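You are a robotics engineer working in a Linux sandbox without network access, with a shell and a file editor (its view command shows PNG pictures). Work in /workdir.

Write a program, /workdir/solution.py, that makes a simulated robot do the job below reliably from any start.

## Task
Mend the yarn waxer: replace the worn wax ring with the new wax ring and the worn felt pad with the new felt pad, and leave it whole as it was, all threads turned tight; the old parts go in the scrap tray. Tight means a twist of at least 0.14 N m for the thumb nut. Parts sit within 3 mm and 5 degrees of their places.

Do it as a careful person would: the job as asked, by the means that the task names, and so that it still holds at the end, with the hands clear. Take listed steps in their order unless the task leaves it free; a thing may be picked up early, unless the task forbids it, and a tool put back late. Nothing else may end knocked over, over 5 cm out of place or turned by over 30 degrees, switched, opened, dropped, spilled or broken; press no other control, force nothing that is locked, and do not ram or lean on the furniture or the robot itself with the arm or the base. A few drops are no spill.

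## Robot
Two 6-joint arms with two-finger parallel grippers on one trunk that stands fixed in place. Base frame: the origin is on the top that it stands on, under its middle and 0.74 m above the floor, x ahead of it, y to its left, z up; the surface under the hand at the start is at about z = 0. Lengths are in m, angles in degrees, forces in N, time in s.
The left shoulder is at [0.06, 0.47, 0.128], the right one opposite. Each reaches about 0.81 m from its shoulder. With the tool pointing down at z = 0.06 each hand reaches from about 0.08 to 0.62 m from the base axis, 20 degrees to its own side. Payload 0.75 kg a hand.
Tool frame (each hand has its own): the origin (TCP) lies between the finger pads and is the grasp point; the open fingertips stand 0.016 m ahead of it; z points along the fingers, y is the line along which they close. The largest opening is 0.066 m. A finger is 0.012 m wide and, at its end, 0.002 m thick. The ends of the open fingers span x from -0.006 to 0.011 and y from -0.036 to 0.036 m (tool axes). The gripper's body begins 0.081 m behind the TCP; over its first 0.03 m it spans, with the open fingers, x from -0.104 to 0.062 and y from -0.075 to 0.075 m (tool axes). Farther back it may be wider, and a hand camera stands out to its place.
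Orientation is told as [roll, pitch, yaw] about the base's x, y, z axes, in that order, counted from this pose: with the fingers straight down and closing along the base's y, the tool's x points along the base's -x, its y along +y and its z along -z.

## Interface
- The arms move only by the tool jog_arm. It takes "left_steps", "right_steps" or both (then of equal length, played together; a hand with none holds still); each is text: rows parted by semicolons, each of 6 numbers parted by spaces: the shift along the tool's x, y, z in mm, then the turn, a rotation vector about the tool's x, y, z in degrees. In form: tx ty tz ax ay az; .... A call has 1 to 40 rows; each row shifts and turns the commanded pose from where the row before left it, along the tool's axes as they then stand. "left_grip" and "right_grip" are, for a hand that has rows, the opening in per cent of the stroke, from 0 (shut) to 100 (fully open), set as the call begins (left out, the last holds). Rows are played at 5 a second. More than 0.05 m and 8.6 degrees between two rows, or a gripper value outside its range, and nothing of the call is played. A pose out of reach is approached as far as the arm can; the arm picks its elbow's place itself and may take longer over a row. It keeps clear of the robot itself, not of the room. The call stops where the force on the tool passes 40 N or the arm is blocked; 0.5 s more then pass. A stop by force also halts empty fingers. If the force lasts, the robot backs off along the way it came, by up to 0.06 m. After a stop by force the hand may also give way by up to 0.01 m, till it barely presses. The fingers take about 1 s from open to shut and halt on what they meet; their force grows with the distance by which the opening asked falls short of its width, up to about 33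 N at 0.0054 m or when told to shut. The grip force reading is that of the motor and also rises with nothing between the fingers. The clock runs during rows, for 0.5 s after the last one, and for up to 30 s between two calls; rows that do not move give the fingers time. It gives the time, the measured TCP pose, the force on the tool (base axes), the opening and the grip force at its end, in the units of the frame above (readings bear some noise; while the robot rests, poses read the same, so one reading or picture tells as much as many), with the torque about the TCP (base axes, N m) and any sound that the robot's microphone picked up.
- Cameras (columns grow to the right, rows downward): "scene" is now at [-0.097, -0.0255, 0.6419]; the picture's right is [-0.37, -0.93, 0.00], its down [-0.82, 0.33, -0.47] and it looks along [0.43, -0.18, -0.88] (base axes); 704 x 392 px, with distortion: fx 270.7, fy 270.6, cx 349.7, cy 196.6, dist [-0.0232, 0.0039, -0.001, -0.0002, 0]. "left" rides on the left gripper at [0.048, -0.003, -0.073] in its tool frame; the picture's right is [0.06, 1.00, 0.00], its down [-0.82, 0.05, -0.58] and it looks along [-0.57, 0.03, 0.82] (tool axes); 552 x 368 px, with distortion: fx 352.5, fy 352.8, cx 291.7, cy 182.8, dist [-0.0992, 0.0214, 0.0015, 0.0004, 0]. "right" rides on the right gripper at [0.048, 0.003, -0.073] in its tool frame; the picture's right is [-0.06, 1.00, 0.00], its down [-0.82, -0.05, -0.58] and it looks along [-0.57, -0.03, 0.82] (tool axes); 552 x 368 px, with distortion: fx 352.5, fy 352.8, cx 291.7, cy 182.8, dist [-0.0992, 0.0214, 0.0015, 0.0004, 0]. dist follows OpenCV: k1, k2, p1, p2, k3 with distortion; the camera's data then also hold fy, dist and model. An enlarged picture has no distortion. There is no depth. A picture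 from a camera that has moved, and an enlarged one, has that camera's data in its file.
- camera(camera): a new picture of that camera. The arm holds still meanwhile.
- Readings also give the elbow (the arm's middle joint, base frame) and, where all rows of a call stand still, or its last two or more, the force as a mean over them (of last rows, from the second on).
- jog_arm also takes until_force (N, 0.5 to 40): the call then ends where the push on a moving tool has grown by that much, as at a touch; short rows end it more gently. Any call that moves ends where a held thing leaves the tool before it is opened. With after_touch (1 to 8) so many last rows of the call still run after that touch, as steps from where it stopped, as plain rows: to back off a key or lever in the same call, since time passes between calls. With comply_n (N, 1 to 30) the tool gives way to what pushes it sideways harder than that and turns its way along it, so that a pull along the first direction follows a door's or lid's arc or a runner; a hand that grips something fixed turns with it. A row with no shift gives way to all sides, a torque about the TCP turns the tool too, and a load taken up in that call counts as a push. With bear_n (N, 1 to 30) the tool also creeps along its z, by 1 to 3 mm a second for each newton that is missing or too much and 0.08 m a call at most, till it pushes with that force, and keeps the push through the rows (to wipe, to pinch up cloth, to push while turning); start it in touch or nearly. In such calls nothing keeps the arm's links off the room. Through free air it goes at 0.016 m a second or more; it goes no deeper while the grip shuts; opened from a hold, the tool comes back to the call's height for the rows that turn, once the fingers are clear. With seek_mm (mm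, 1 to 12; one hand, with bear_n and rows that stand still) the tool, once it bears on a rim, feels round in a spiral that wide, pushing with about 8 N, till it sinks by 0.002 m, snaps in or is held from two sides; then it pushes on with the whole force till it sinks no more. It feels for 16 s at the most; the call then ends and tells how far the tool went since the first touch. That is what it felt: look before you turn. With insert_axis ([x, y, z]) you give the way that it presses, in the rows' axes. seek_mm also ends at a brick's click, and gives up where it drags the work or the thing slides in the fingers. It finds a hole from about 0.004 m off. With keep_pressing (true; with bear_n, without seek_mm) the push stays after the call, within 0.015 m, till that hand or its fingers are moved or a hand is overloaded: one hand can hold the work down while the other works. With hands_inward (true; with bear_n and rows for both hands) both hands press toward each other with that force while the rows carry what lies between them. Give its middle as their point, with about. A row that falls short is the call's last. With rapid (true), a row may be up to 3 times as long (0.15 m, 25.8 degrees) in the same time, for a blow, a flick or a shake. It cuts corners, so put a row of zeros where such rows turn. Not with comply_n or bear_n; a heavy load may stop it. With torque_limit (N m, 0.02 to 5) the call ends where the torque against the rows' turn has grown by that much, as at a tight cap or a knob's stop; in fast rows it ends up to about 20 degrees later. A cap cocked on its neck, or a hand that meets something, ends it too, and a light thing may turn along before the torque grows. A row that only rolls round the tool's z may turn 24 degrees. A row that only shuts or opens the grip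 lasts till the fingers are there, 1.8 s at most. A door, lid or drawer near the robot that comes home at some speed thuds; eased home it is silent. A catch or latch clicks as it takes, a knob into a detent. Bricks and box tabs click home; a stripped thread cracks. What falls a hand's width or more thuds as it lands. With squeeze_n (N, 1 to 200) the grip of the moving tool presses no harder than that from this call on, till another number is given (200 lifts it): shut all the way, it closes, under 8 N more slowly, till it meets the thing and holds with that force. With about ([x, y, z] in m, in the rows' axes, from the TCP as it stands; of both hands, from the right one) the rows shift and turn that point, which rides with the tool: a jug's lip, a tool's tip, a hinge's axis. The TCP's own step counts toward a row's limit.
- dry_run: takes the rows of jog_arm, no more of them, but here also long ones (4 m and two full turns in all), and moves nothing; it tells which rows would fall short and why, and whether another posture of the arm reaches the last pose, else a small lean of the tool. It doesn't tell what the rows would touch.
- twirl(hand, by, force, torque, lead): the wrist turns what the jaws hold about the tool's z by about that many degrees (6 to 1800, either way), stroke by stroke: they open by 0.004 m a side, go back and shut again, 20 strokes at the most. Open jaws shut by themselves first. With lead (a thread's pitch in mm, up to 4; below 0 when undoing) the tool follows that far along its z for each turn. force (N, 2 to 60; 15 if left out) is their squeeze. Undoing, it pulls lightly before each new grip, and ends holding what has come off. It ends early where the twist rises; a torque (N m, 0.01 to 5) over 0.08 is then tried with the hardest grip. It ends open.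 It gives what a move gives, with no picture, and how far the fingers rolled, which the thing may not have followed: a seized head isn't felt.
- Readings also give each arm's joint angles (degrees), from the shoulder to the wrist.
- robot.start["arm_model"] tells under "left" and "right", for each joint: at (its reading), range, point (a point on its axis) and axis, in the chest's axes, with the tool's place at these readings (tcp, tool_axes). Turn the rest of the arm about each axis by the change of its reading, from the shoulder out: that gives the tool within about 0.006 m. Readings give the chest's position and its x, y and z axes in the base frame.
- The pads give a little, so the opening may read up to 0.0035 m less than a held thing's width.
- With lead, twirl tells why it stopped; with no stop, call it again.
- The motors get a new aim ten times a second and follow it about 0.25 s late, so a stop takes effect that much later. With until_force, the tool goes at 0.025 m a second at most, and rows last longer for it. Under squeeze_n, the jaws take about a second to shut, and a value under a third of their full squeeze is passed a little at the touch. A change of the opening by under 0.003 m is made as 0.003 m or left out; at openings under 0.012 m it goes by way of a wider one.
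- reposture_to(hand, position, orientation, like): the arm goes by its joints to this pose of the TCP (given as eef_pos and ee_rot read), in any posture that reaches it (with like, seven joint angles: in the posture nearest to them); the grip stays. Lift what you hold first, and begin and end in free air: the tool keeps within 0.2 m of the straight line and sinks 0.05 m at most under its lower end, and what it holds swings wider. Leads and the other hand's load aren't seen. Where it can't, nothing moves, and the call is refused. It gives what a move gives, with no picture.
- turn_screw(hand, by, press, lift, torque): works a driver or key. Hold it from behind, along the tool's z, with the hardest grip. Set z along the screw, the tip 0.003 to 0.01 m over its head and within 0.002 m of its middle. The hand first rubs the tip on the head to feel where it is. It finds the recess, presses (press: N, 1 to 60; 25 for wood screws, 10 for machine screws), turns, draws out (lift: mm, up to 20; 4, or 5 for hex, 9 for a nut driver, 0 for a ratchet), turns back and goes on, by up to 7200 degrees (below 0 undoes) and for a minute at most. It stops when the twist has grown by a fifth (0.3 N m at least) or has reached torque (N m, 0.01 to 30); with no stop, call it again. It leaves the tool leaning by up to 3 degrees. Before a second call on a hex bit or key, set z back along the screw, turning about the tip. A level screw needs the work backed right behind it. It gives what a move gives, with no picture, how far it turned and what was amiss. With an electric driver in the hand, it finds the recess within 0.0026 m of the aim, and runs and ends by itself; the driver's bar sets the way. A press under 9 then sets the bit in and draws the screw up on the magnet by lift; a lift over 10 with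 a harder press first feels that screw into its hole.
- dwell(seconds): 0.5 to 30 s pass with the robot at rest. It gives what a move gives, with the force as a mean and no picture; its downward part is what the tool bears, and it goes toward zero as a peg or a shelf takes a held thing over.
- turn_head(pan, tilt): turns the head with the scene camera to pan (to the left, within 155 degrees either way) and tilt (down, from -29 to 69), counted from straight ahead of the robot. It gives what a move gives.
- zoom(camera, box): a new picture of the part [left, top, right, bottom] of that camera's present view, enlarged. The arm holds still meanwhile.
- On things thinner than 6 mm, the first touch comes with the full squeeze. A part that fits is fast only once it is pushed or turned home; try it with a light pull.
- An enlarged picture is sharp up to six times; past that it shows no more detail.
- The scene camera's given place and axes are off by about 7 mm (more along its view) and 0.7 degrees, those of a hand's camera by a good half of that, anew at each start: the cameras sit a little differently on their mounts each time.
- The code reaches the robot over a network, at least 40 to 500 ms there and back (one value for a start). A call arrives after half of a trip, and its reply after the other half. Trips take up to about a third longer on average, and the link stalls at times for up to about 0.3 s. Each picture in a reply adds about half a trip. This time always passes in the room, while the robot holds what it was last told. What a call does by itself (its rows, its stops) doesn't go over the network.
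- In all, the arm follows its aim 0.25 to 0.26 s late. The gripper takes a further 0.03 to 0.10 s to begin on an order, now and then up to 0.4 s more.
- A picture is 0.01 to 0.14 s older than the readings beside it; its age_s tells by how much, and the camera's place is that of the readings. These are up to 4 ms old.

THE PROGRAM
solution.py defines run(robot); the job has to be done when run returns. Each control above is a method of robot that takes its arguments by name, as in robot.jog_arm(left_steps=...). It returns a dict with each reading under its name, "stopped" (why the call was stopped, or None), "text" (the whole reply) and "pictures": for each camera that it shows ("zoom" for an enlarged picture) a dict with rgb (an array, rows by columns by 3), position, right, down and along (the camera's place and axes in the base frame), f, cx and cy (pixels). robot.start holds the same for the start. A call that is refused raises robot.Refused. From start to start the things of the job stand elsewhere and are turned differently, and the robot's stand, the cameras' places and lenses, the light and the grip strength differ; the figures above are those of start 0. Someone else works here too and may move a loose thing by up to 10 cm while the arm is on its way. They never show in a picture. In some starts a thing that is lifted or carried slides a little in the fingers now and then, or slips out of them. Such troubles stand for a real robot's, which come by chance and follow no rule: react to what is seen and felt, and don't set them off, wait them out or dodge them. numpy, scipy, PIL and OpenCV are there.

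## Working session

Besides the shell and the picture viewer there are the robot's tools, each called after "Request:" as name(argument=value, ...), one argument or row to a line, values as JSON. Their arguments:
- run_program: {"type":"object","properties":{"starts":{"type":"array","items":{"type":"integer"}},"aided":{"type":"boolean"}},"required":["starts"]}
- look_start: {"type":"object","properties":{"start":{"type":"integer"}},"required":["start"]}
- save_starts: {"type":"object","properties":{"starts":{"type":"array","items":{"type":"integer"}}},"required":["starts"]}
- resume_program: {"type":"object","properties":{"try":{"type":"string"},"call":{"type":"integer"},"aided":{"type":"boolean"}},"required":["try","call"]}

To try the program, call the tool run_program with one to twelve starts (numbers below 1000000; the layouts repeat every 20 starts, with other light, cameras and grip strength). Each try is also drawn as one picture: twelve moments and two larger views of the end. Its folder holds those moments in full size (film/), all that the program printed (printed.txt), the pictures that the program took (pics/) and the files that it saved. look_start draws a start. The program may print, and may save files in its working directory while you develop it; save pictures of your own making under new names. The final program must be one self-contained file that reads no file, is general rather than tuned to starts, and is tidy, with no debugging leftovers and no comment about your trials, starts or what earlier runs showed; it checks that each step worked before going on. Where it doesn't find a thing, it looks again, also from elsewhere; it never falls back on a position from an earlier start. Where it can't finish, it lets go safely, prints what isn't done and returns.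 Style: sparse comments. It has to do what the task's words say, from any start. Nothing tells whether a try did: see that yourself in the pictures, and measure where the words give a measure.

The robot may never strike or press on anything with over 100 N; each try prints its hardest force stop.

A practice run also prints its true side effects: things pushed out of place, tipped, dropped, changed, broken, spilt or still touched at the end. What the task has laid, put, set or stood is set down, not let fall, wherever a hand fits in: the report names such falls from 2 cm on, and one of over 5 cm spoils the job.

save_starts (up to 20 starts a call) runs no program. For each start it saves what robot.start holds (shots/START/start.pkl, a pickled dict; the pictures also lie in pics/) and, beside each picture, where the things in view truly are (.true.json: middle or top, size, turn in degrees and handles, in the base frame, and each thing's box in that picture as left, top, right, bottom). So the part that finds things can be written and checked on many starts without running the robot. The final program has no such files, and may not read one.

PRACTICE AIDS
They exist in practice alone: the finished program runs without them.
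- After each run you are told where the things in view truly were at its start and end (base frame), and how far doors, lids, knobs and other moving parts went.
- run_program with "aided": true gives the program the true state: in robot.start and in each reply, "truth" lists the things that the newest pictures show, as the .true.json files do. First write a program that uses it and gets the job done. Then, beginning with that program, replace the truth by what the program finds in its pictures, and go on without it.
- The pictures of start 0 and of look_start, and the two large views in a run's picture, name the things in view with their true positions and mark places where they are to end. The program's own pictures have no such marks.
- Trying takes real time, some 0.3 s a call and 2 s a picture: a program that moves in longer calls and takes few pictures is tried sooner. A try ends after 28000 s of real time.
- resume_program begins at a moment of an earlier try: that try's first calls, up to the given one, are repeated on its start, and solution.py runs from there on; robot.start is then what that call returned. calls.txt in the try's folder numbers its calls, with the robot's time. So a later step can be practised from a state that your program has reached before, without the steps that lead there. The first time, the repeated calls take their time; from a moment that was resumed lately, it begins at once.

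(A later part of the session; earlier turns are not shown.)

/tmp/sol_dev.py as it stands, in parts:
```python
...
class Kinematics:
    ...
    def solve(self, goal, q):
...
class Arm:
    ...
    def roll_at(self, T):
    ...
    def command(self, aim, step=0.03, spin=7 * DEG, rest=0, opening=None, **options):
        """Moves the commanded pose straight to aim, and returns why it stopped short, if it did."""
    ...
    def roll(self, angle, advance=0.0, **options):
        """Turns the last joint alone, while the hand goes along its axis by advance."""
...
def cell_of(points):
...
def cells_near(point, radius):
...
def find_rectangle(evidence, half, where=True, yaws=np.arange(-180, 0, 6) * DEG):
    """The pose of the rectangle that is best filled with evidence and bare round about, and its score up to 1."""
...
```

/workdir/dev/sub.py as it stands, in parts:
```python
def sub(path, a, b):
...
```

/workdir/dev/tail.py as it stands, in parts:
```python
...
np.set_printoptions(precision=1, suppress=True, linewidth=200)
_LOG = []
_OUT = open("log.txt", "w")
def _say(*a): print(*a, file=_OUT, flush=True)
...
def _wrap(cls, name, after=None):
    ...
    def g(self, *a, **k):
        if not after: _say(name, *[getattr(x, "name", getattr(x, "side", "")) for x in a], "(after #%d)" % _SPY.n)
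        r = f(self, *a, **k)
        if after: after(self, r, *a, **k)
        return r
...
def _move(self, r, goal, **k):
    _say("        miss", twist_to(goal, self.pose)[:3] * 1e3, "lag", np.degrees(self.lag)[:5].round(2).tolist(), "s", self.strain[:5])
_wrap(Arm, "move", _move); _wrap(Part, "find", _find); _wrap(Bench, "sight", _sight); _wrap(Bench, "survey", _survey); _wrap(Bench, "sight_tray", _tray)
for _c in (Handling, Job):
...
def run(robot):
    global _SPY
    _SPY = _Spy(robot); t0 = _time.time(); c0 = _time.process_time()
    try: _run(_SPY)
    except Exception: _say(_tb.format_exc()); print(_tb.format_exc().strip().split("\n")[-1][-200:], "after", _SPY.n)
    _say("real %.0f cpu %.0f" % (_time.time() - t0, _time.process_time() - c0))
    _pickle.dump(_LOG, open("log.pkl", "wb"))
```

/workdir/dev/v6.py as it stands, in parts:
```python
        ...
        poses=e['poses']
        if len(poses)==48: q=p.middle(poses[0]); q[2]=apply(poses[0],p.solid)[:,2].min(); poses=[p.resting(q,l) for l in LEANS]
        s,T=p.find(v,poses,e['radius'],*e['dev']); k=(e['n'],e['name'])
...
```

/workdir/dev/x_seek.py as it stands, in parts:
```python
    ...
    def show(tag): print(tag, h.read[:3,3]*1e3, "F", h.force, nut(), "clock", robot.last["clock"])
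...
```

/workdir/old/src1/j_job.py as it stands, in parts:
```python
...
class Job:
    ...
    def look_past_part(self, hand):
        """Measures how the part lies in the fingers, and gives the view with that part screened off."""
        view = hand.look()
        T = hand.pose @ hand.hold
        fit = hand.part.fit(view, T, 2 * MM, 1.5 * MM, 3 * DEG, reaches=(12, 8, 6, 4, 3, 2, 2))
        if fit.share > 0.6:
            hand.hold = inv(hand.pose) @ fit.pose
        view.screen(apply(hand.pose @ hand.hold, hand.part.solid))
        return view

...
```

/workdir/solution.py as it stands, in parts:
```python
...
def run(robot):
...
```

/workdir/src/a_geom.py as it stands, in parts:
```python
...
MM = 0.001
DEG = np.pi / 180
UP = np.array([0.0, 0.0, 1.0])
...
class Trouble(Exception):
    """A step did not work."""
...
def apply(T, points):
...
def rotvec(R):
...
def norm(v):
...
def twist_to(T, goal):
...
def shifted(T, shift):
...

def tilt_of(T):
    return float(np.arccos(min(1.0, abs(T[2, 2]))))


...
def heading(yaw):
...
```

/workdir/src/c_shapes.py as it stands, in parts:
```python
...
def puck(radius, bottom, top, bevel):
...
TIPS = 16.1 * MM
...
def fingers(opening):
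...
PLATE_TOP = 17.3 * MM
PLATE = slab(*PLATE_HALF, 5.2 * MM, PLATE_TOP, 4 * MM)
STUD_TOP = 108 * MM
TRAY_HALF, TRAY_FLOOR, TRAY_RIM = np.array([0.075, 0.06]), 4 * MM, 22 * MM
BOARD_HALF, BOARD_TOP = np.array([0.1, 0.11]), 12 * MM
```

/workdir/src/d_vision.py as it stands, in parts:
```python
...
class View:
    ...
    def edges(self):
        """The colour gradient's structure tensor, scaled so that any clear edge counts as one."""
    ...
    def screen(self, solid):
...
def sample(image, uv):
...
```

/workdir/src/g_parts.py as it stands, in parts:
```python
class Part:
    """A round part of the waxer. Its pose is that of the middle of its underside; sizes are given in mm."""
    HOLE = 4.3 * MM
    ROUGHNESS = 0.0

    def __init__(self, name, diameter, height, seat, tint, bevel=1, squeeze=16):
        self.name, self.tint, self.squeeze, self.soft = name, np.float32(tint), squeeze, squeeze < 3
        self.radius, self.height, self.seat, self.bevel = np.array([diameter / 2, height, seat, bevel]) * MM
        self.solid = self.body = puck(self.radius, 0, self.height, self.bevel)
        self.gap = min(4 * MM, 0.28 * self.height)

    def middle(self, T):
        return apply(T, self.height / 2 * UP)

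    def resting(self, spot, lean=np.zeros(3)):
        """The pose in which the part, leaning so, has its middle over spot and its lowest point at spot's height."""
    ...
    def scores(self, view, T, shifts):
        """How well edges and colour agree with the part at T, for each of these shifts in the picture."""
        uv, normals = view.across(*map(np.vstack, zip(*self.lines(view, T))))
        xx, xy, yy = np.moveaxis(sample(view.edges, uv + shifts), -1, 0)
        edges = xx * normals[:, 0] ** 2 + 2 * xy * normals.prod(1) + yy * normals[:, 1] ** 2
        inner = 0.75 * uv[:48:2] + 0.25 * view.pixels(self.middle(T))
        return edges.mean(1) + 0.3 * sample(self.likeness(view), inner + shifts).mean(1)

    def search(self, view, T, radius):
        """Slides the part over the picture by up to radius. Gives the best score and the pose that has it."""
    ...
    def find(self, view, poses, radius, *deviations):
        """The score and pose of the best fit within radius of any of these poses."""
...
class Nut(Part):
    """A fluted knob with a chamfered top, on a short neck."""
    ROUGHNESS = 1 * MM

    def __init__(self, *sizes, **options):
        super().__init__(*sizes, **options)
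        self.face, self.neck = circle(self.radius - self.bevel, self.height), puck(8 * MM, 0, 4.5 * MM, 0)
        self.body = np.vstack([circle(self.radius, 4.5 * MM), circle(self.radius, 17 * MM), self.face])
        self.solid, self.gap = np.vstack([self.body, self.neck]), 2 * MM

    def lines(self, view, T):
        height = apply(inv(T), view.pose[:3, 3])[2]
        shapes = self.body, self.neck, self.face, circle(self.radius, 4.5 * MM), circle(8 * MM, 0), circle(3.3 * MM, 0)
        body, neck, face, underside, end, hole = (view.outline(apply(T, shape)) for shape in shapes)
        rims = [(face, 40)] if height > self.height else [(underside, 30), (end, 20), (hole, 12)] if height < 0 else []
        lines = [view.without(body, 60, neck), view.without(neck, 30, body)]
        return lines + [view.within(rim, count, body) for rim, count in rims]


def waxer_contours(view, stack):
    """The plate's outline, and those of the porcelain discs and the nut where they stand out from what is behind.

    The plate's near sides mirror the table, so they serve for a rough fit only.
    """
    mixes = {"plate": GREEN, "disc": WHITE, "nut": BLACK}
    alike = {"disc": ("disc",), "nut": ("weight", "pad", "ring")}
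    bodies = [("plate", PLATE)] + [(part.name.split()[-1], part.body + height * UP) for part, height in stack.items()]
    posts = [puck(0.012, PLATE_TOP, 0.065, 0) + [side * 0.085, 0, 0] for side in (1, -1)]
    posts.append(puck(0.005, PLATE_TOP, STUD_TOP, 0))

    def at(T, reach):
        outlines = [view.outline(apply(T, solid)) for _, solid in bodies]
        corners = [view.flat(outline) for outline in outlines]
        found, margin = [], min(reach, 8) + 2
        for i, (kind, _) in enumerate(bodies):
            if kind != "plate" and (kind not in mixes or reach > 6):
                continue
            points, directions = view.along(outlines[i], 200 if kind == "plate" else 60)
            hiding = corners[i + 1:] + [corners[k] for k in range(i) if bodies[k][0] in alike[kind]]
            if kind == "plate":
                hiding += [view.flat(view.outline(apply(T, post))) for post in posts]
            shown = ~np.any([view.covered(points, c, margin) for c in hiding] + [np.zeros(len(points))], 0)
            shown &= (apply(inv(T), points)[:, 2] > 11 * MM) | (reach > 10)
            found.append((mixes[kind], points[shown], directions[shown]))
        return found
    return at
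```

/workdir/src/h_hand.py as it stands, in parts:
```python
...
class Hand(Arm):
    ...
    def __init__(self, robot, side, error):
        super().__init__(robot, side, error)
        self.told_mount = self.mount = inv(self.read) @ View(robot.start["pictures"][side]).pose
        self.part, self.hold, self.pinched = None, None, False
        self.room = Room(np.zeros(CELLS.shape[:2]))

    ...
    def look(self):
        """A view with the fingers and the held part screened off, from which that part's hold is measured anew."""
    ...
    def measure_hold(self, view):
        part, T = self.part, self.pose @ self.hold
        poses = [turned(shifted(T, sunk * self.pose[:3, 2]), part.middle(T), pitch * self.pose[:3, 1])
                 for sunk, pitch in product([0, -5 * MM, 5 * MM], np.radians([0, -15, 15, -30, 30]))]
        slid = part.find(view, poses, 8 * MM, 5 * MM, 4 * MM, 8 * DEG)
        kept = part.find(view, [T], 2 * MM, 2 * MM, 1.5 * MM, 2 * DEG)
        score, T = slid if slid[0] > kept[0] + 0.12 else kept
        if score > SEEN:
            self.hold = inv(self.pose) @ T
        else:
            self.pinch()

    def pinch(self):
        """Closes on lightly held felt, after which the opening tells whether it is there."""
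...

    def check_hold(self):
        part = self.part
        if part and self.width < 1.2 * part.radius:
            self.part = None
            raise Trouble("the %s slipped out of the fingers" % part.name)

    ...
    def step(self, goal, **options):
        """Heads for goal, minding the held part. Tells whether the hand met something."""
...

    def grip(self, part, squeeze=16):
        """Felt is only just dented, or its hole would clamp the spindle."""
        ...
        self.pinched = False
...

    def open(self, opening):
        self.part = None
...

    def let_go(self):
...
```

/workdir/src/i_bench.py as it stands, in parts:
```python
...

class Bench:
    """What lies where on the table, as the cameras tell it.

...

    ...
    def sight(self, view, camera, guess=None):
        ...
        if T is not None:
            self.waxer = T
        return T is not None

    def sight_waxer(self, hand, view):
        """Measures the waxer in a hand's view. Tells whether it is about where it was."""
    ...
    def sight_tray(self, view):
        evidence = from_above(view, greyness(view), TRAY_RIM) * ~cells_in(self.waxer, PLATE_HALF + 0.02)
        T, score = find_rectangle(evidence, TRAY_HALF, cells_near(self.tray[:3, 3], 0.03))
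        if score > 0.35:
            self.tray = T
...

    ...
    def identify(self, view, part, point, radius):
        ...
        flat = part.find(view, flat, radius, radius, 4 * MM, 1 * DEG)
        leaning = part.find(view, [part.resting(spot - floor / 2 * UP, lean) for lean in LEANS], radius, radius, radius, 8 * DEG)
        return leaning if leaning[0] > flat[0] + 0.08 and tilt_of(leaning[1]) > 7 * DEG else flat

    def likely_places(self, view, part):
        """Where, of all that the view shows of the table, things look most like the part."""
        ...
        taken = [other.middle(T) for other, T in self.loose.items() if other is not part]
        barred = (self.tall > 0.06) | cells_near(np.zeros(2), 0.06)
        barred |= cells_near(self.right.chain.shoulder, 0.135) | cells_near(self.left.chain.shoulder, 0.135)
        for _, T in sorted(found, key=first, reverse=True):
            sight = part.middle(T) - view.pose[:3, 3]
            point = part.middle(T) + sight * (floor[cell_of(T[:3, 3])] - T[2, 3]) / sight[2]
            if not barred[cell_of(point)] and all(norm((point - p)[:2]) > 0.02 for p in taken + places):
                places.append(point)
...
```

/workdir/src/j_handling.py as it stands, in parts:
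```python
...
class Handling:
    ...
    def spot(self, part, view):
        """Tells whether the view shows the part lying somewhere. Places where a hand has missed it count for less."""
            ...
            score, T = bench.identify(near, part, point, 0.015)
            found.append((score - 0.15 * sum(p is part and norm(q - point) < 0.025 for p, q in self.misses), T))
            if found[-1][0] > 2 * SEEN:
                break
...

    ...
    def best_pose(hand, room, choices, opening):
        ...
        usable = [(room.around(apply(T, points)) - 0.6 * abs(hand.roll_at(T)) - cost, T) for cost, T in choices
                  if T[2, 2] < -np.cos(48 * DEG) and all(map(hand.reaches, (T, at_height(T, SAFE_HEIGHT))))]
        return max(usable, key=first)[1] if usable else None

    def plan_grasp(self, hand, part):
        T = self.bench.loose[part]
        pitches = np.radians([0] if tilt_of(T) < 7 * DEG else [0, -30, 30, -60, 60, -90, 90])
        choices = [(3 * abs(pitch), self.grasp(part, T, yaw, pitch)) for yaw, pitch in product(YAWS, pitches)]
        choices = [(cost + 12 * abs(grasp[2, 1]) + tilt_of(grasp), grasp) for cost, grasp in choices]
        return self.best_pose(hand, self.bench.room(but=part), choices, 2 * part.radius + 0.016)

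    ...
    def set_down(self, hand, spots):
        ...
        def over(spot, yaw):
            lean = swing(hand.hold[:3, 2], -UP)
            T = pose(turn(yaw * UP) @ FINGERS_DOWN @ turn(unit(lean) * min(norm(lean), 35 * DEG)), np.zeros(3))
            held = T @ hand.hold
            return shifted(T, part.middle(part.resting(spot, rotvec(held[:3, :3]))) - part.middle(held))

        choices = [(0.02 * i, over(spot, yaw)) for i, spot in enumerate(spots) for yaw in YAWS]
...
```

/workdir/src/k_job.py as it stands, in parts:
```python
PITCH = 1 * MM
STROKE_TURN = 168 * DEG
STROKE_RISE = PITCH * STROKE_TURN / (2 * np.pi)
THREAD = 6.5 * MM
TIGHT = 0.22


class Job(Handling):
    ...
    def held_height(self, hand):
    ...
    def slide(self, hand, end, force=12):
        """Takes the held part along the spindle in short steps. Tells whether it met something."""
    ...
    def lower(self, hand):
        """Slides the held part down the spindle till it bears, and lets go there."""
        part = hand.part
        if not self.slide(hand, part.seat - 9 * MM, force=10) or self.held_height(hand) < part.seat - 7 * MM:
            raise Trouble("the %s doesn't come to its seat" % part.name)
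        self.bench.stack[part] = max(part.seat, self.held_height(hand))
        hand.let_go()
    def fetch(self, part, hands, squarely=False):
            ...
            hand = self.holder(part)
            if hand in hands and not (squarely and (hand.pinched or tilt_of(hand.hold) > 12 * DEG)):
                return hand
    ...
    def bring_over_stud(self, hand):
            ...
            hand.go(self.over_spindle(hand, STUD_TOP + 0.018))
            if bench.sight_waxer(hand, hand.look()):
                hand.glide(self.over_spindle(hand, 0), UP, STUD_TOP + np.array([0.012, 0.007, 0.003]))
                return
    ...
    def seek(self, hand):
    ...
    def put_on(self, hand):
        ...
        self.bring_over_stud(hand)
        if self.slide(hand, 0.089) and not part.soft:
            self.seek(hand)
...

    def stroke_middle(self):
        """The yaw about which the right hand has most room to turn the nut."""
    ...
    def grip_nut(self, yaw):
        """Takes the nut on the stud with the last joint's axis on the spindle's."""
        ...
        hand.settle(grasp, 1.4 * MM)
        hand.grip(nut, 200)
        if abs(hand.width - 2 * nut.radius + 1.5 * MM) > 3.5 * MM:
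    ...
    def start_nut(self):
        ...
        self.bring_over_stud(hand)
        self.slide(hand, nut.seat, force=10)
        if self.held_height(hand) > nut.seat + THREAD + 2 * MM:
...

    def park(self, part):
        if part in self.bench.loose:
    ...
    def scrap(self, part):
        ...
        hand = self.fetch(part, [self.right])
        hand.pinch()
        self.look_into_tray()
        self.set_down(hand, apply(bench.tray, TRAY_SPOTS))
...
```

View /workdir/pics/m.png

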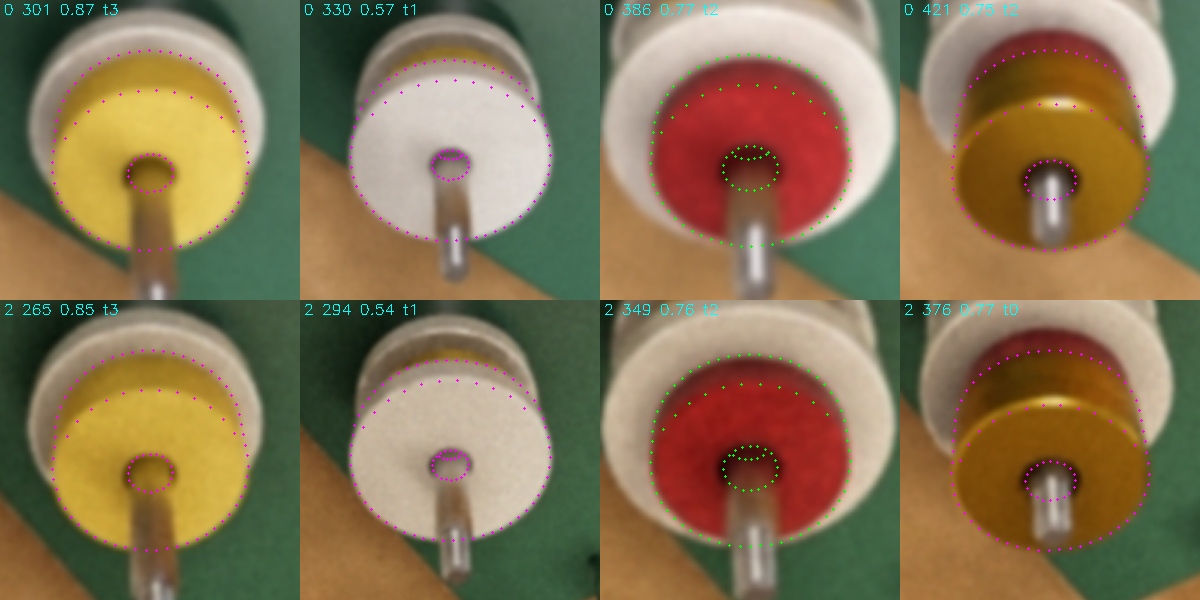

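```bash
cd /workdir && python3 - <<'P'
exec(open('/workdir/dev/sub.py').read())
sub('a_geom.py','''def tilt_of(T):
    return float(np.arccos(min(1.0, abs(T[2, 2]))))''','''def tilt_of(T, axis=UP):
    return float(np.arccos(np.clip(T[:3, 2] @ axis, -1, 1)))''')
sub('c_shapes.py','STUD_TOP = 108 * MM\n','STUD_TOP = 108 * MM\nSPINDLE = puck(4.5 * MM, PLATE_TOP, STUD_TOP, 0)\n')
sub('g_parts.py','''    posts = [puck(0.012, PLATE_TOP, 0.065, 0) + [side * 0.085, 0, 0] for side in (1, -1)]
    posts.append(puck(0.005, PLATE_TOP, STUD_TOP, 0))
''','''    posts = [puck(0.012, PLATE_TOP, 0.065, 0) + [side * 0.085, 0, 0] for side in (1, -1)] + [SPINDLE]
''')
sub('g_parts.py','''        return edges.mean(1) + 0.3 *''','''        shown = np.maximum(sample(view.clear, uv + shifts).sum(1), 0.8 * len(uv))
        return edges.sum(1) / shown + 0.3 *''')
sub('g_parts.py','''    ROUGHNESS = 0.0\n''','''    ROUGHNESS = 0.0
    LEANS = [lean * DEG * heading(way * DEG) for lean, step in ((20, 30), (40, 30), (65, 30), (90, 12))
             for way in range(0, 360, step)]
''')
sub('g_parts.py','''    ROUGHNESS = 1 * MM\n''','''    ROUGHNESS = 1 * MM\n    LEANS = Part.LEANS + [np.pi * heading(0)]\n''')
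s=open('src/i_bench.py').read(); s=s[s.index('class Bench:'):]; open('src/i_bench.py','w').write(s)
sub('i_bench.py','''        leaning = part.find(view, [part.resting(spot - floor / 2 * UP, lean) for lean in LEANS], radius, radius, radius, 8 * DEG)
''','''        leaning = [part.resting(spot - floor / 2 * UP, lean) for lean in part.LEANS]
        leaning = part.find(view, leaning, radius, radius, radius, 8 * DEG)
''')
sub('i_bench.py','''            self.waxer = T
        return T is not None''','''            self.waxer = T
            view.screen(apply(T, SPINDLE))
        return T is not None''')
sub('i_bench.py','''        T, score = find_rectangle(evidence, TRAY_HALF, cells_near(self.tray[:3, 3], 0.03))
''','''        near, far = (find_rectangle(evidence, TRAY_HALF, cells_near(self.tray[:3, 3], r)) for r in (0.006, 0.03))
        T, score = far if far[1] > near[1] + 0.05 else near
''')
sub('i_bench.py','''        barred = (self.tall > 0.06) | cells_near(np.zeros(2), 0.06)
        barred |= cells_near(self.right.chain.shoulder, 0.135) | cells_near(self.left.chain.shoulder, 0.135)
''','')
sub('i_bench.py','''            if not barred[cell_of(point)] and all(''','''            if self.on_table(point) and all(''')
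sub('i_bench.py','''    def likely_places(self''','''    def on_table(self, point):
        """Tells whether point lies clear of the robot's feet and of what stands tall."""
        feet = [(np.zeros(3), 0.085)] + [(hand.chain.shoulder, 0.135) for hand in self.hands]
        return self.tall[cell_of(point)] < 0.06 and all(norm((point - foot)[:2]) > radius for foot, radius in feet)

    def likely_places(self''')
sub('j_handling.py','''            found.append((score - 0.15 * sum(p is part and norm(q - point) < 0.025 for p, q in self.misses), T))
''','''            score -= 0.15 * sum(p is part and norm(q - point) < 0.025 for p, q in self.misses)
            found.append((score * bench.on_table(part.middle(T)), T))
''')
sub('j_handling.py','[0, -30, 30, -60, 60, -90, 90]','[0, -30, 30, -55, 55, -90, 90, -140, 140]')
sub('j_handling.py','tilt_of(grasp), grasp)','tilt_of(grasp, -UP), grasp)')
sub('j_handling.py','if T[2, 2] < -np.cos(48 * DEG) and','if tilt_of(T, -UP) < 46 * DEG and')
sub('j_handling.py','''min(norm(lean), 35 * DEG)), np.zeros(3))
            held = T @ hand.hold
            return shifted(T, part.middle(part.resting(spot, rotvec(held[:3, :3]))) - part.middle(held))
''','''min(norm(lean), 39 * DEG)), np.zeros(3))
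            held = T @ hand.hold
            T = shifted(T, part.middle(part.resting(spot, rotvec(held[:3, :3]))) - part.middle(held))
            return shifted(T, max(0, spot[2] - apply(T, np.vstack(fingers(hand.width)))[:, 2].min()) * UP)
''')
# hand
sub('h_hand.py','self.part, self.hold, self.pinched = None, None, False','self.part = self.hold = None')
s=open('src/h_hand.py').read()
a=s.index('        else:\n            self.pinch()'); b=s.index('    def check_hold(self):')
s=s[:a]+'''
    def holds_squarely(self):
        x, _, z = self.hold[:3, 3]
        return tilt_of(self.hold, -UP) < 12 * DEG and abs(x) < 0.01 and -2 * MM < z - TIPS < self.part.height

'''+s[b:]
a=s.index('    def grip(self, part'); b=s.index('    def open(self')
s=s[:a]+'''    def grip(self, part):
        for _ in range(2):
            if not self.command(self.aim, rest=4 if part.soft else 2, opening=0, squeeze_n=part.squeeze):
                return

'''+s[b:]
open('src/h_hand.py','w').write(s)
# job
sub('k_job.py','not (squarely and (hand.pinched or tilt_of(hand.hold) > 12 * DEG))','(hand.holds_squarely() or not squarely)')
sub('k_job.py','        hand.pinch()\n','')
sub('k_job.py','hand.grip(nut, 200)','hand.grip(nut)')
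sub('k_job.py','''        if not self.slide(hand, part.seat - 9 * MM, force=10) or self.held_height(hand) < part.seat - 7 * MM:
            raise Trouble("the %s doesn't come to its seat" % part.name)
''','''        for force in (10, 14, 18):
            self.slide(hand, part.seat - 16 * MM, force)
            if self.held_height(hand) < part.seat + 3 * MM:
                break
''')
sub('k_job.py','''            if bench.sight_waxer(hand, hand.look()):
                hand.glide''','''            view = hand.look()
            if not hand.holds_squarely():
                raise Trouble("the %s has shifted in the fingers" % hand.part.name)
            if bench.sight_waxer(hand, view):
                hand.glide''')
s=open('src/k_job.py').read()
a=s.index('        if self.slide(hand, 0.089) and not part.soft:'); b=s.index('    def stroke_middle')
s=s[:a]+'''        stuck = self.slide(hand, SHOULDER + MM if part.soft else SHOULDER - 7 * MM)
        if part.soft:
            expected = self.held_height(hand)
            hand.look()
            stuck = stuck or self.held_height(hand) > expected + 4 * MM
        elif stuck:
            self.seek(hand)
            stuck = self.slide(hand, SHOULDER - 7 * MM)
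        if stuck and self.held_height(hand) > SHOULDER - 2 * MM:
            raise Trouble("the %s doesn't go on the spindle" % part.name)
        self.lower(hand)

'''+s[b:]
a=s.index('        self.slide(hand, nut.seat, force=10)'); b=s.index('    def park(self')
s=s[:a]+'''        if self.slide(hand, nut.seat - 8 * MM, force=10) and self.held_height(hand) > STUD_TOP - 2 * MM:
            self.seek(hand)
        hand.look()
        if abs(self.held_height(hand) - nut.seat - THREAD) > 3 * MM or tilt_of(hand.pose @ hand.hold) > 8 * DEG:
            raise Trouble("the thumb nut doesn't go on the stud")
        self.bench.stack[nut] = nut.seat + THREAD

    def screw_down(self):
        hand, stack, nut = self.right, self.bench.stack, self.bench.nut
        middle, idle = self.stroke_middle(), []
        for _ in range(24):
            self.grip_nut(middle + STROKE_TURN / 2)
            start = hand.roll_at(hand.pose)
            hand.step(shifted(hand.pose, -1 * MM * UP), until_force=8)
            stopped = hand.roll(STROKE_TURN - 30 * DEG, STROKE_RISE, torque_limit=0.12,
                                spin=(21 if stack[nut] > nut.seat + 2 * MM else 8) * DEG)
            stack[nut] = max(stack[nut] - PITCH * (start - hand.roll_at(hand.pose)) / (2 * np.pi), nut.seat)
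            if not stopped and hand.twist > -0.16:
                idle.append(-hand.twist)
            elif self.tighten(friction=np.clip(np.median(idle or [0.04]), 0.02, 0.07)):
                self.tight = True
                hand.let_go()
                return
        raise Trouble("the thumb nut doesn't come tight")

    def tighten(self, friction):
        """Turns the nut on in small steps. Tells whether the twist rose to TIGHT, or nearly so before the grip gave."""
        twists = [0.0]
        while len(twists) < 19:
            self.right.roll(2.5 * DEG, rest=1)
            twists.append(-self.right.twist - friction)
            if np.mean(twists[-2:]) > TIGHT or twists[-1] > TIGHT + 0.07:
                return True
        return np.convolve(twists, [0.5, 0.5]).max() > TIGHT - 0.04

'''+s[b:]
s=s.replace("TIGHT = 0.22\n","SHOULDER = 96 * MM\nTIGHT = 0.23\n")
open('src/k_job.py','w').write(s)
P
sed -i 's/for l in LEANS/for l in p.LEANS/' dev/v6.py
python3 - <<'P'
s=open('/workdir/dev/tail.py').read()
s=s.replace('''    _say("        miss", twist_to(goal''','''    _MOVES.append((_SPY.n, self.side, goal, self.pose, self.q, self.chain.solve(self.aim, self.q), self.strain, k, r))
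    _say("        miss", twist_to(goal''')
s=s.replace('_LOG = []\n','_LOG, _MOVES, _CMDS = [], [], []\n')
s=s.replace('_wrap(Arm, "move", _move);','''_cmd = Arm.command
def _cmd2(self, aim, **k):
    q0, a0 = self.q, self.chain.solve(self.aim, self.q); r = _cmd(self, aim, **k)
    _CMDS.append((_SPY.n, self.side, q0, a0, self.chain.solve(aim, self.q), self.q, k, r, self.force, getattr(getattr(self, "part", None), "name", None)))
    return r
Arm.command = _cmd2
_wrap(Arm, "move", _move);''')
s=s.replace('''    _pickle.dump(_LOG, open("log.pkl", "wb"))''','''    _pickle.dump(_LOG, open("log.pkl", "wb")); _pickle.dump(_CMDS, open("cmds.pkl", "wb"))''')
s=s.replace('''    _MOVES.append((_SPY.n, self.side, goal, self.pose, self.q, self.chain.solve(self.aim, self.q), self.strain, k, r))\n''','').replace('_LOG, _MOVES, _CMDS = [], [], []','_LOG, _CMDS = [], []')
s=s.replace('''*[getattr(x, "name", getattr(x, "side", "")) for x in a], "(after''','''*[getattr(x, "name", getattr(x, "side", "")) for x in a], *["%s %.2f" % i for i in k.items() if isinstance(i[1], float)], "(after''')
open('/workdir/dev/tail.py','w').write(s)
P
./build.sh; python3 -m pyflakes solution.py 2>/dev/null | head
```

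```text
1691 lines
```

Request:
run_program(
  starts=[4,5,6,7,10,12,15,18],
  aided=true,
)

```text
start 4: the program ran to its end; ended at 978 s after 594 calls; force stops 0; side effects: none; picture: runs/039_start4/film.png
truly, at the start (base frame, m): yarn waxer middle [0.247, -0.046, 0.054], turned -107.0 degrees; porcelain disc middle [0.247, -0.046, 0.039], turned -107.0 degrees; wax ring middle [0.167, 0.246, 0.02], turned 174.0 degrees; porcelain disc middle [0.247, -0.046, 0.064], turned -107.0 degrees; felt pad middle [0.215, 0.211, 0.017], turned -118.0 degrees; brass weight middle [0.247, -0.046, 0.086], turned -107.0 degrees; thumb nut middle [0.247, -0.046, 0.105], turned -107.0 degrees; worn felt pad middle [0.247, -0.046, 0.073], turned -107.0 degrees; scrap tray top [0.246, -0.34, 0.004], turned -95.0 degrees; leaflet middle [0.478, -0.033, 0.133], turned -92.0 degrees; scrap tray middle [0.246, -0.34, 0.011], turned -95.0 degrees; waxer parts board middle [0.231, 0.206, 0.006], turned -96.0 degrees
truly, at the end (base frame, m): yarn waxer middle [0.246, -0.046, 0.054], turned -107.0 degrees; porcelain disc middle [0.246, -0.046, 0.039], turned -107.0 degrees; porcelain disc middle [0.247, -0.046, 0.064], turned -104.0 degrees; felt pad middle [0.246, -0.046, 0.073], turned 143.0 degrees; brass weight middle [0.246, -0.046, 0.086], turned -104.0 degrees; thumb nut middle [0.246, -0.046, 0.105], turned -175.0 degrees; worn wax ring middle [0.25, -0.367, 0.012], turned -127.0 degrees; worn felt pad middle [0.253, -0.317, 0.009], turned -100.0 degrees; scrap tray top [0.252, -0.344, 0.004], turned -96.0 degrees; scrap tray middle [0.252, -0.344, 0.011], turned -96.0 degrees; waxer parts board middle [0.231, 0.206, 0.006], turned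 -96.0 degrees
Trouble: the worn felt pad slipped out of the fingers
Trouble: the worn felt pad slipped out of the fingers
Trouble: the worn felt pad doesn't come off the spindle
Trouble: the new felt pad slipped out of the fingers

start 5: the program ran to its end; ended at 779 s after 538 calls; force stops 0; side effects: none; picture: runs/039_start5/film.png
truly, at the start (base frame, m): yarn waxer middle [0.26, 0.006, 0.054], turned -71.0 degrees; porcelain disc middle [0.26, 0.006, 0.039], turned -71.0 degrees; wax ring middle [0.246, 0.226, 0.02], turned -114.0 degrees; porcelain disc middle [0.26, 0.006, 0.064], turned -71.0 degrees; felt pad middle [0.417, 0.214, 0.017], turned -16.0 degrees; brass weight middle [0.26, 0.006, 0.086], turned -71.0 degrees; thumb nut middle [0.26, 0.006, 0.105], turned -71.0 degrees; scrap tray top [0.331, -0.267, 0.004], turned -87.0 degrees; waxer parts board middle [0.346, 0.273, 0.006], turned -87.0 degrees; scrap tray middle [0.331, -0.267, 0.011], turned -87.0 degrees; leaflet middle [0.606, -0.034, 0.133], turned -88.0 degrees
truly, at the end (base frame, m): yarn waxer middle [0.257, 0.005, 0.054], turned -70.0 degrees; porcelain disc middle [0.257, 0.005, 0.039], turned -69.0 degrees; wax ring middle [0.257, 0.005, 0.052], turned -145.0 degrees; porcelain disc middle [0.257, 0.004, 0.064], turned -70.0 degrees; felt pad middle [0.257, 0.005, 0.073], turned -78.0 degrees; brass weight middle [0.257, 0.004, 0.086], turned -71.0 degrees; thumb nut middle [0.257, 0.005, 0.105], turned 0.0 degrees; worn wax ring middle [0.331, -0.287, 0.012], turned -77.0 degrees; worn felt pad middle [0.345, -0.253, 0.009], turned -127.0 degrees; scrap tray top [0.328, -0.262, 0.004], turned -87.0 degrees; scrap tray middle [0.328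, -0.262, 0.011], turned -87.0 degrees; waxer parts board middle [0.346, 0.273, 0.006], turned -87.0 degrees
Trouble: the worn felt pad slipped out of the fingers
Trouble: the worn felt pad slipped out of the fingers
Trouble: the new wax ring isn't where it was

start 6: the program ran to its end; ended at 997 s after 552 calls; force stops 0; side effects: none; picture: runs/039_start6/film.png
truly, at the start (base frame, m): yarn waxer middle [0.14, -0.02, 0.054], turned -77.0 degrees; porcelain disc middle [0.14, -0.02, 0.039], turned -77.0 degrees; wax ring middle [0.188, 0.223, 0.02], turned -39.0 degrees; porcelain disc middle [0.14, -0.02, 0.064], turned -77.0 degrees; felt pad middle [0.288, 0.212, 0.017], turned 121.0 degrees; brass weight middle [0.14, -0.02, 0.086], turned -77.0 degrees; thumb nut middle [0.14, -0.02, 0.105], turned -77.0 degrees; scrap tray top [0.209, -0.273, 0.004], turned -108.0 degrees; leaflet middle [0.497, -0.079, 0.133], turned -84.0 degrees; waxer parts board middle [0.217, 0.26, 0.006], turned -73.0 degrees; scrap tray middle [0.209, -0.273, 0.011], turned -108.0 degrees
truly, at the end (base frame, m): yarn waxer middle [0.138, -0.025, 0.054], turned -77.0 degrees; porcelain disc middle [0.138, -0.025, 0.039], turned -78.0 degrees; porcelain disc middle [0.138, -0.025, 0.064], turned -79.0 degrees; felt pad middle [0.138, -0.025, 0.073], turned 77.0 degrees; brass weight middle [0.138, -0.025, 0.086], turned -91.0 degrees; thumb nut middle [0.138, -0.025, 0.105], turned -5.0 degrees; worn wax ring middle [0.203, -0.302, 0.012], turned -113.0 degrees; worn felt pad middle [0.23, -0.275, 0.009], turned -127.0 degrees; scrap tray top [0.212, -0.278, 0.004], turned -108.0 degrees; scrap tray middle [0.212, -0.278, 0.011], turned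 -108.0 degrees; waxer parts board middle [0.217, 0.26, 0.006], turned -73.0 degrees; leaflet middle [0.497, -0.079, 0.133], turned -84.0 degrees
Trouble: the worn felt pad doesn't come off the spindle
Trouble: the worn felt pad slipped out of the fingers
Trouble: the worn felt pad slipped out of the fingers
Trouble: the worn felt pad slipped out of the fingers
Trouble: the thumb nut isn't where it was

start 7: the program ran to its end; ended at 849 s after 563 calls; force stops 0; side effects: none; picture: runs/039_start7/film.png
truly, at the start (base frame, m): yarn waxer middle [0.206, -0.152, 0.054], turned -141.0 degrees; porcelain disc middle [0.206, -0.152, 0.039], turned -141.0 degrees; wax ring middle [0.146, 0.056, 0.02], turned -46.0 degrees; porcelain disc middle [0.206, -0.152, 0.064], turned -141.0 degrees; felt pad middle [0.212, 0.154, 0.017], turned -108.0 degrees; brass weight middle [0.206, -0.152, 0.086], turned -141.0 degrees; thumb nut middle [0.206, -0.152, 0.105], turned -141.0 degrees; worn felt pad middle [0.206, -0.152, 0.073], turned -141.0 degrees; scrap tray top [0.236, -0.427, 0.004], turned -93.0 degrees; scrap tray middle [0.236, -0.427, 0.011], turned -93.0 degrees; leaflet middle [0.494, -0.116, 0.133], turned -95.0 degrees
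truly, at the end (base frame, m): yarn waxer middle [0.206, -0.152, 0.054], turned -141.0 degrees; porcelain disc middle [0.205, -0.152, 0.039], turned -140.0 degrees; wax ring middle [0.206, -0.152, 0.052], turned -58.0 degrees; porcelain disc middle [0.205, -0.152, 0.064], turned -128.0 degrees; felt pad middle [0.205, -0.152, 0.073], turned 171.0 degrees; brass weight middle [0.205, -0.152, 0.086], turned -138.0 degrees; thumb nut middle [0.206, -0.152, 0.105], turned 155.0 degrees; worn wax ring middle [0.232, -0.458, 0.012], turned -124.0 degrees; worn felt pad middle [0.245, -0.409, 0.009], turned 174.0 degrees; scrap tray top [0.233, -0.432, 0.004], turned -93.0 degrees; scrap tray middle [0.233, -0.432, 0.011], turned -93.0 degrees; leaflet middle [0.494, -0.116, 0.133], turned -95.0 degrees; waxer parts board middle [0.242, 0.123, 0.006], turned -94.0 degrees
Trouble: the worn felt pad slipped out of the fingers
Trouble: the worn felt pad slipped out of the fingers
Trouble: the worn wax ring isn't where it was

start 10: the program ran to its end; ended at 597 s after 379 calls; force stops 0; side effects: none; picture: runs/039_start10/film.png
truly, at the start (base frame, m): yarn waxer middle [0.197, -0.051, 0.054], turned -41.0 degrees; porcelain disc middle [0.197, -0.051, 0.039], turned -41.0 degrees; wax ring middle [0.228, 0.192, 0.02], turned 177.0 degrees; porcelain disc middle [0.197, -0.051, 0.064], turned -41.0 degrees; felt pad middle [0.406, 0.189, 0.017], turned 130.0 degrees; brass weight middle [0.197, -0.051, 0.086], turned -41.0 degrees; thumb nut middle [0.197, -0.051, 0.105], turned -41.0 degrees; scrap tray top [0.346, -0.301, 0.004], turned -70.0 degrees; scrap tray middle [0.346, -0.301, 0.011], turned -70.0 degrees; leaflet middle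 [0.595, 0.088, 0.133], turned -93.0 degrees; waxer parts board middle [0.332, 0.267, 0.006], turned -91.0 degrees
truly, at the end (base frame, m): yarn waxer middle [0.197, -0.051, 0.054], turned -41.0 degrees; porcelain disc middle [0.197, -0.051, 0.04], turned -41.0 degrees; wax ring middle [0.197, -0.052, 0.052], turned 146.0 degrees; porcelain disc middle [0.16, -0.21, 0.005], turned -31.0 degrees; felt pad middle [0.406, 0.189, 0.017], turned 130.0 degrees; brass weight middle [0.072, -0.161, 0.008], turned -23.0 degrees; thumb nut middle [0.342, -0.051, 0.01], turned -105.0 degrees; worn wax ring middle [0.341, -0.278, 0.012], turned -17.0 degrees; worn felt pad middle [0.316, -0.313, 0.009], turned -24.0 degrees; scrap tray top [0.344, -0.302, 0.004], turned -71.0 degrees; scrap tray middle [0.344, -0.302, 0.011], turned -71.0 degrees; waxer parts board middle [0.332, 0.267, 0.006], turned -91.0 degrees
Trouble: the worn felt pad slipped out of the fingers
Trouble: the waxer isn't where it was
Trouble: the waxer isn't where it was
Trouble: the waxer isn't where it was
Trouble: the waxer isn't where it was
Trouble: the waxer isn't where it was
Trouble: the waxer isn't where it was
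Giving up: the porcelain disc can't be brought to its place
Not done: put on the porcelain disc
Not done: put on the new felt pad
Not done: put on the brass weight
Not done: turn the thumb nut tight
Not done: see that the worn felt pad is still in the scrap tray
Not done: see that the worn wax ring is still in the scrap tray

start 12: the program ran to its end; ended at 961 s after 558 calls; force stops 0; side effects: none; picture: runs/039_start12/film.png
truly, at the start (base frame, m): yarn waxer middle [0.253, -0.028, 0.054], turned -103.0 degrees; porcelain disc middle [0.253, -0.028, 0.039], turned -103.0 degrees; wax ring middle [0.347, 0.214, 0.02], turned 107.0 degrees; porcelain disc middle [0.253, -0.028, 0.064], turned -103.0 degrees; felt pad middle [0.229, 0.268, 0.013], turned -104.0 degrees; brass weight middle [0.253, -0.028, 0.086], turned -103.0 degrees; thumb nut middle [0.253, -0.028, 0.105], turned -103.0 degrees; scrap tray top [0.303, -0.27, 0.004], turned -107.0 degrees; waxer parts board middle [0.345, 0.255, 0.006], turned -90.0 degrees; scrap tray middle [0.303, -0.27, 0.011], turned -107.0 degrees; leaflet middle [0.585, 0.035, 0.133], turned -85.0 degrees
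truly, at the end (base frame, m): yarn waxer middle [0.253, -0.029, 0.054], turned -103.0 degrees; porcelain disc middle [0.253, -0.028, 0.039], turned -103.0 degrees; porcelain disc middle [0.252, -0.028, 0.064], turned -121.0 degrees; felt pad middle [0.253, -0.028, 0.073], turned 177.0 degrees; brass weight middle [0.252, -0.029, 0.086], turned -91.0 degrees; thumb nut middle [0.253, -0.029, 0.105], turned 149.0 degrees; worn wax ring middle [0.294, -0.295, 0.012], turned -121.0 degrees; worn felt pad middle [0.307, -0.248, 0.009], turned -112.0 degrees; scrap tray top [0.303, -0.27, 0.004], turned -107.0 degrees; scrap tray middle [0.303, -0.27, 0.011], turned -107.0 degrees; waxer parts board middle [0.345, 0.255, 0.006], turned -90.0 degrees
Trouble: the worn felt pad slipped out of the fingers

start 15: the program ran to its end; ended at 992 s after 550 calls; force stops 0; side effects: none; picture: runs/039_start15/film.png
truly, at the start (base frame, m): yarn waxer middle [0.186, -0.174, 0.054], turned -129.0 degrees; porcelain disc middle [0.186, -0.174, 0.039], turned -129.0 degrees; wax ring middle [0.185, 0.125, 0.02], turned 125.0 degrees; porcelain disc middle [0.186, -0.174, 0.064], turned -129.0 degrees; felt pad middle [0.242, 0.077, 0.017], turned 105.0 degrees; brass weight middle [0.186, -0.174, 0.086], turned -129.0 degrees; thumb nut middle [0.186, -0.174, 0.105], turned -129.0 degrees; worn felt pad middle [0.186, -0.174, 0.073], turned -129.0 degrees; scrap tray top [0.234, -0.452, 0.004], turned -80.0 degrees; leaflet middle [0.501, -0.214, 0.133], turned -87.0 degrees; scrap tray middle [0.234, -0.452, 0.011], turned -80.0 degrees
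truly, at the end (base frame, m): yarn waxer middle [0.186, -0.175, 0.054], turned -129.0 degrees; porcelain disc middle [0.186, -0.175, 0.04], turned -130.0 degrees; wax ring middle [0.056, -0.058, 0.008], turned 113.0 degrees; porcelain disc middle [0.232, -0.307, 0.005], turned -151.0 degrees; felt pad middle [0.242, 0.077, 0.017], turned 105.0 degrees; brass weight middle [0.272, -0.266, 0.008], turned -158.0 degrees; thumb nut middle [0.062, -0.168, 0.01], turned -160.0 degrees; worn wax ring middle [0.227, -0.434, 0.012], turned 179.0 degrees; worn felt pad middle [0.24, -0.481, 0.009], turned 157.0 degrees; scrap tray top [0.233, -0.459, 0.004], turned -80.0 degrees; scrap tray middle [0.233, -0.459, 0.011], turned -80.0 degrees; leaflet middle [0.511, -0.216, 0.133], turned -85.0 degrees; waxer parts board middle [0.225, 0.107, 0.006], turned -97.0 degrees
Trouble: the worn felt pad slipped out of the fingers
Trouble: the worn felt pad slipped out of the fingers
Trouble: the worn felt pad slipped out of the fingers
Trouble: the new wax ring isn't where it was
Trouble: the new wax ring can't be found
Trouble: the new wax ring isn't where it was
Trouble: the new wax ring can't be found
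Trouble: the new wax ring can't be found
Trouble: the new wax ring can't be found
Trouble: the new wax ring isn't where it was
Trouble: the new wax ring can't be found
Trouble: the fingers met something beside the new wax ring
Trouble: the new wax ring can't be found
Giving up: the new wax ring can't be brought to its place
Not done: put on the new wax ring
Not done: put on the porcelain disc
Not done: put on the new felt pad
Not done: put on the brass weight
Not done: turn the thumb nut tight
Not done: see that the worn felt pad is still in the scrap tray
Not done: see that the worn wax ring is still in the scrap tray

start 18: the program ran to its end; ended at 752 s after 529 calls; force stops 0; side effects: none; picture: runs/039_start18/film.png
truly, at the start (base frame, m): yarn waxer middle [0.313, -0.077, 0.054], turned -69.0 degrees; porcelain disc middle [0.313, -0.077, 0.039], turned -69.0 degrees; wax ring middle [0.179, 0.185, 0.02], turned -3.0 degrees; porcelain disc middle [0.313, -0.077, 0.064], turned -69.0 degrees; felt pad middle [0.267, 0.162, 0.017], turned 24.0 degrees; brass weight middle [0.313, -0.077, 0.086], turned -69.0 degrees; thumb nut middle [0.313, -0.077, 0.105], turned -69.0 degrees; worn wax ring middle [0.313, -0.077, 0.052], turned -69.0 degrees; worn felt pad middle [0.313, -0.077, 0.073], turned -69.0 degrees; scrap tray top [0.34, -0.308, 0.004], turned -105.0 degrees; scrap tray middle [0.34, -0.308, 0.011], turned -105.0 degrees; waxer parts board middle [0.28, 0.185, 0.006], turned -103.0 degrees; leaflet middle [0.56, -0.059, 0.133], turned -93.0 degrees
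truly, at the end (base frame, m): yarn waxer middle [0.313, -0.077, 0.054], turned -68.0 degrees; porcelain disc middle [0.313, -0.077, 0.039], turned -69.0 degrees; porcelain disc middle [0.313, -0.077, 0.064], turned -70.0 degrees; felt pad middle [0.313, -0.077, 0.073], turned -24.0 degrees; brass weight middle [0.313, -0.077, 0.086], turned -53.0 degrees; thumb nut middle [0.313, -0.077, 0.105], turned -132.0 degrees; worn wax ring middle [0.342, -0.281, 0.012], turned -51.0 degrees; worn felt pad middle [0.329, -0.33, 0.009], turned -67.0 degrees; scrap tray top [0.336, -0.304, 0.004], turned -105.0 degrees; scrap tray middle [0.336, -0.304, 0.011], turned -105.0 degrees; waxer parts board middle [0.28, 0.185, 0.006], turned -103.0 degrees
```

```bash
cd /workdir && grep -n "TROUBLE" runs/039_start{4,5,6,7,10,12}/log.txt | sed 's/runs.039_//' | cut -c1-110; python3 - <<'P'
import re,subprocess
for r in ('039_start4','039_start12'):
    L=open('/workdir/runs/%s/log.txt'%r).read()
    n=int(re.search(r'TROUBLE the worn felt.*#(\d+)',L).group(1))
    print(subprocess.run(['dev/show.sh',r,str(n-8),str(n)],capture_output=True,text=True).stdout)
P
```

```text
start4/log.txt:289:TROUBLE the worn felt pad slipped out of the fingers (after #146)
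start4/log.txt:335:TROUBLE the worn felt pad slipped out of the fingers (after #164)
start4/log.txt:387:TROUBLE the worn felt pad doesn't come off the spindle (after #184)
start4/log.txt:831:TROUBLE the new felt pad slipped out of the fingers (after #365)
start5/log.txt:300:TROUBLE the worn felt pad slipped out of the fingers (after #152)
start5/log.txt:348:TROUBLE the worn felt pad slipped out of the fingers (after #171)
start5/log.txt:594:TROUBLE the new wax ring isn't where it was (after #270)
start6/log.txt:298:TROUBLE the worn felt pad doesn't come off the spindle (after #150)
start6/log.txt:337:TROUBLE the worn felt pad slipped out of the fingers (after #164)
start6/log.txt:377:TROUBLE the worn felt pad slipped out of the fingers (after #179)
start6/log.txt:417:TROUBLE the worn felt pad slipped out of the fingers (after #194)
start6/log.txt:955:TROUBLE the thumb nut isn't where it was (after #408)
start7/log.txt:263:TROUBLE the worn felt pad slipped out of the fingers (after #132)
start7/log.txt:305:TROUBLE the worn felt pad slipped out of the fingers (after #148)
start7/log.txt:557:TROUBLE the worn wax ring isn't where it was (after #250)
start10/log.txt:275:TROUBLE the worn felt pad slipped out of the fingers (after #139)
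start10/log.txt:682:TROUBLE the waxer isn't where it was (after #303)
start10/log.txt:725:TROUBLE the waxer isn't where it was (after #317)
start10/log.txt:767:TROUBLE the waxer isn't where it was (after #330)
start10/log.txt:809:TROUBLE the waxer isn't where it was (after #343)
start10/log.txt:851:TROUBLE the waxer isn't where it was (after #356)
start10/log.txt:891:TROUBLE the waxer isn't where it was (after #368)
start10/log.txt:892:TROUBLE the porcelain disc can't be brought to its place (after #368)
start12/log.txt:304:TROUBLE the worn felt pad slipped out of the fingers (after #152)
 #138 r [3 -5.6 41 0.1 0.3 0.1] {uf: 20, g: 72.16} p [248.6 -41.8 108.7] F [-0.7 1.4 3.4] tz -0.03 w 47.9/0.1 miss [-0.8 0.1 0.1]
 #139 camera {camera: right}
 waxer[139] True [246.6 -43.1 0 ] tilt 0.09 -true [-0.4 2.9]
 #140 r [0.3 1.6 7.7 -0.5 0.2 0.2] {uf: 12} p [247.6 -42.2 101.5] F [0.5 1.5 2.6] tz 0.00 w 47.9/0.0 miss [-1.9 -0.5 0.8]
 #141 r [-1.3 -1.6 6.1 0.2 -0 -0.1] {uf: 12} p [249.2 -40.8 94.5] F [0.4 1.3 2 ] tz 0.00 w 47.9/0.1 miss [-0.3 0.9 -0.7]
 #142 r [0.7 -0.5 4.1 0 -0 -0 ] {uf: 12} p [249.2 -41.4 91 ] F [0.3 1 2.4] tz 0.02 w 47.9/0.1 miss [-0.3 0.2 0.8]
 #143 r [0 0 0 0 0 0.] {sq: 1.8, g: 0.0} p [248.2 -41.2 89 ] F [-1.4 -0.1 3 ] tz -0.06 w 29.5/2.0 
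draw_off right (after #143)
slide right (after #143)
 #144 r [-3.3 -1.2 -24.2 0 -1.7 0 ] {uf: 15} p [247.7 -42.6 96.3] F [-0.7 0.2 -6.7] tz 0.00 w 27.2/2.7 miss [-1.8 -0.8 -2.5]
 #145 r [-1.3 -1 -12.3 0.1 -0.5 0.1] {uf: 15} p [248.1 -42.3 103.1] F [-2.5 -1.3 -8.2] tz 0.04 w 27.0/1.9 miss [-1.3 -0.5 -5.5]
 #146 r [-0.8 -0.8 -15.4 0.2 -0.8 -0 ] {uf: 15} p [251.8 -40.6 124.8] F [-3.5 -1 -1.8] tz -0.01 w 11.1/1.4 STOP the held thing left the tool miss [2.4 1.4 6.4]
TROUBLE the worn felt pad slipped out of the fingers (after #146)
recover worn felt pad (after #146)

 #144 r [3.2 6.6 39.5 -0.1 0.6 -0.9] {uf: 20, g: 72.16} p [254 -16.4 105.2] F [0.7 0.1 2.7] tz -0.03 w 47.5/0.0 miss [1.9 -1.1 -0.1]
 #145 camera {camera: right}
 waxer[145] True [248.6 -23.6 -0 ] tilt 0.03 -true [-4.4 4.4]
 #146 r [0.1 1.3 7.9 -0.1 -0.2 -0.1] {uf: 12} p [252.8 -14.8 99.3] F [0.4 1.3 2.3] tz 0.00 w 47.5/0.0 miss [0.8 0.5 2.1]
 #147 r [1.2 1.3 7.3 -0.1 -0.1 -0.1] {uf: 12} p [251.5 -15.3 90.3] F [-0.2 2.3 1.6] tz 0.00 w 47.5/0.0 miss [-0.4 0 -1.4]
 #148 r [0.1 -0 3.5 0.1 0.2 0 ] {uf: 12} p [251.7 -15.7 88.4] F [1.1 1.6 3.5] tz 0.05 w 47.5/0.1 miss [-0.2 -0.4 1.7]
 #149 r [-1 0.1 0.9 0.1 -0 0 ] p [251.6 -15.9 85.5] F [-0.3 -0.9 2.3] tz 0.01 w 47.5/0.0 miss [-0.3 -0.6 -1.1]
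 #150 r [0 0 0 0 0 0.] {sq: 1.8, g: 0.0} p [253.1 -16.2 84.2] F [0.3 -2.1 4.1] tz -0.01 w 29.3/2.6 
draw_off right (after #150)
slide right (after #150)
 #151 r [-3.4 -1 -23.7 0.1 -1.5 0.3] {uf: 15} p [253 -17.3 91.8] F [1.4 1.4 -3.4] tz 0.05 w 29.3/1.0 miss [1.1 -1.6 -2.2]
 #152 r [-1.5 0.4 -12.1 -0.1 -0.6 0 ] {uf: 15} p [254.1 -14.6 106.8] F [2 1.8 0.5] tz 0.01 w 8.0/1.1 STOP the held thing left the tool miss [2.2 1.1 3 ]
TROUBLE the worn felt pad slipped out of the fingers (after #152)
recover worn felt pad (after #152)
```

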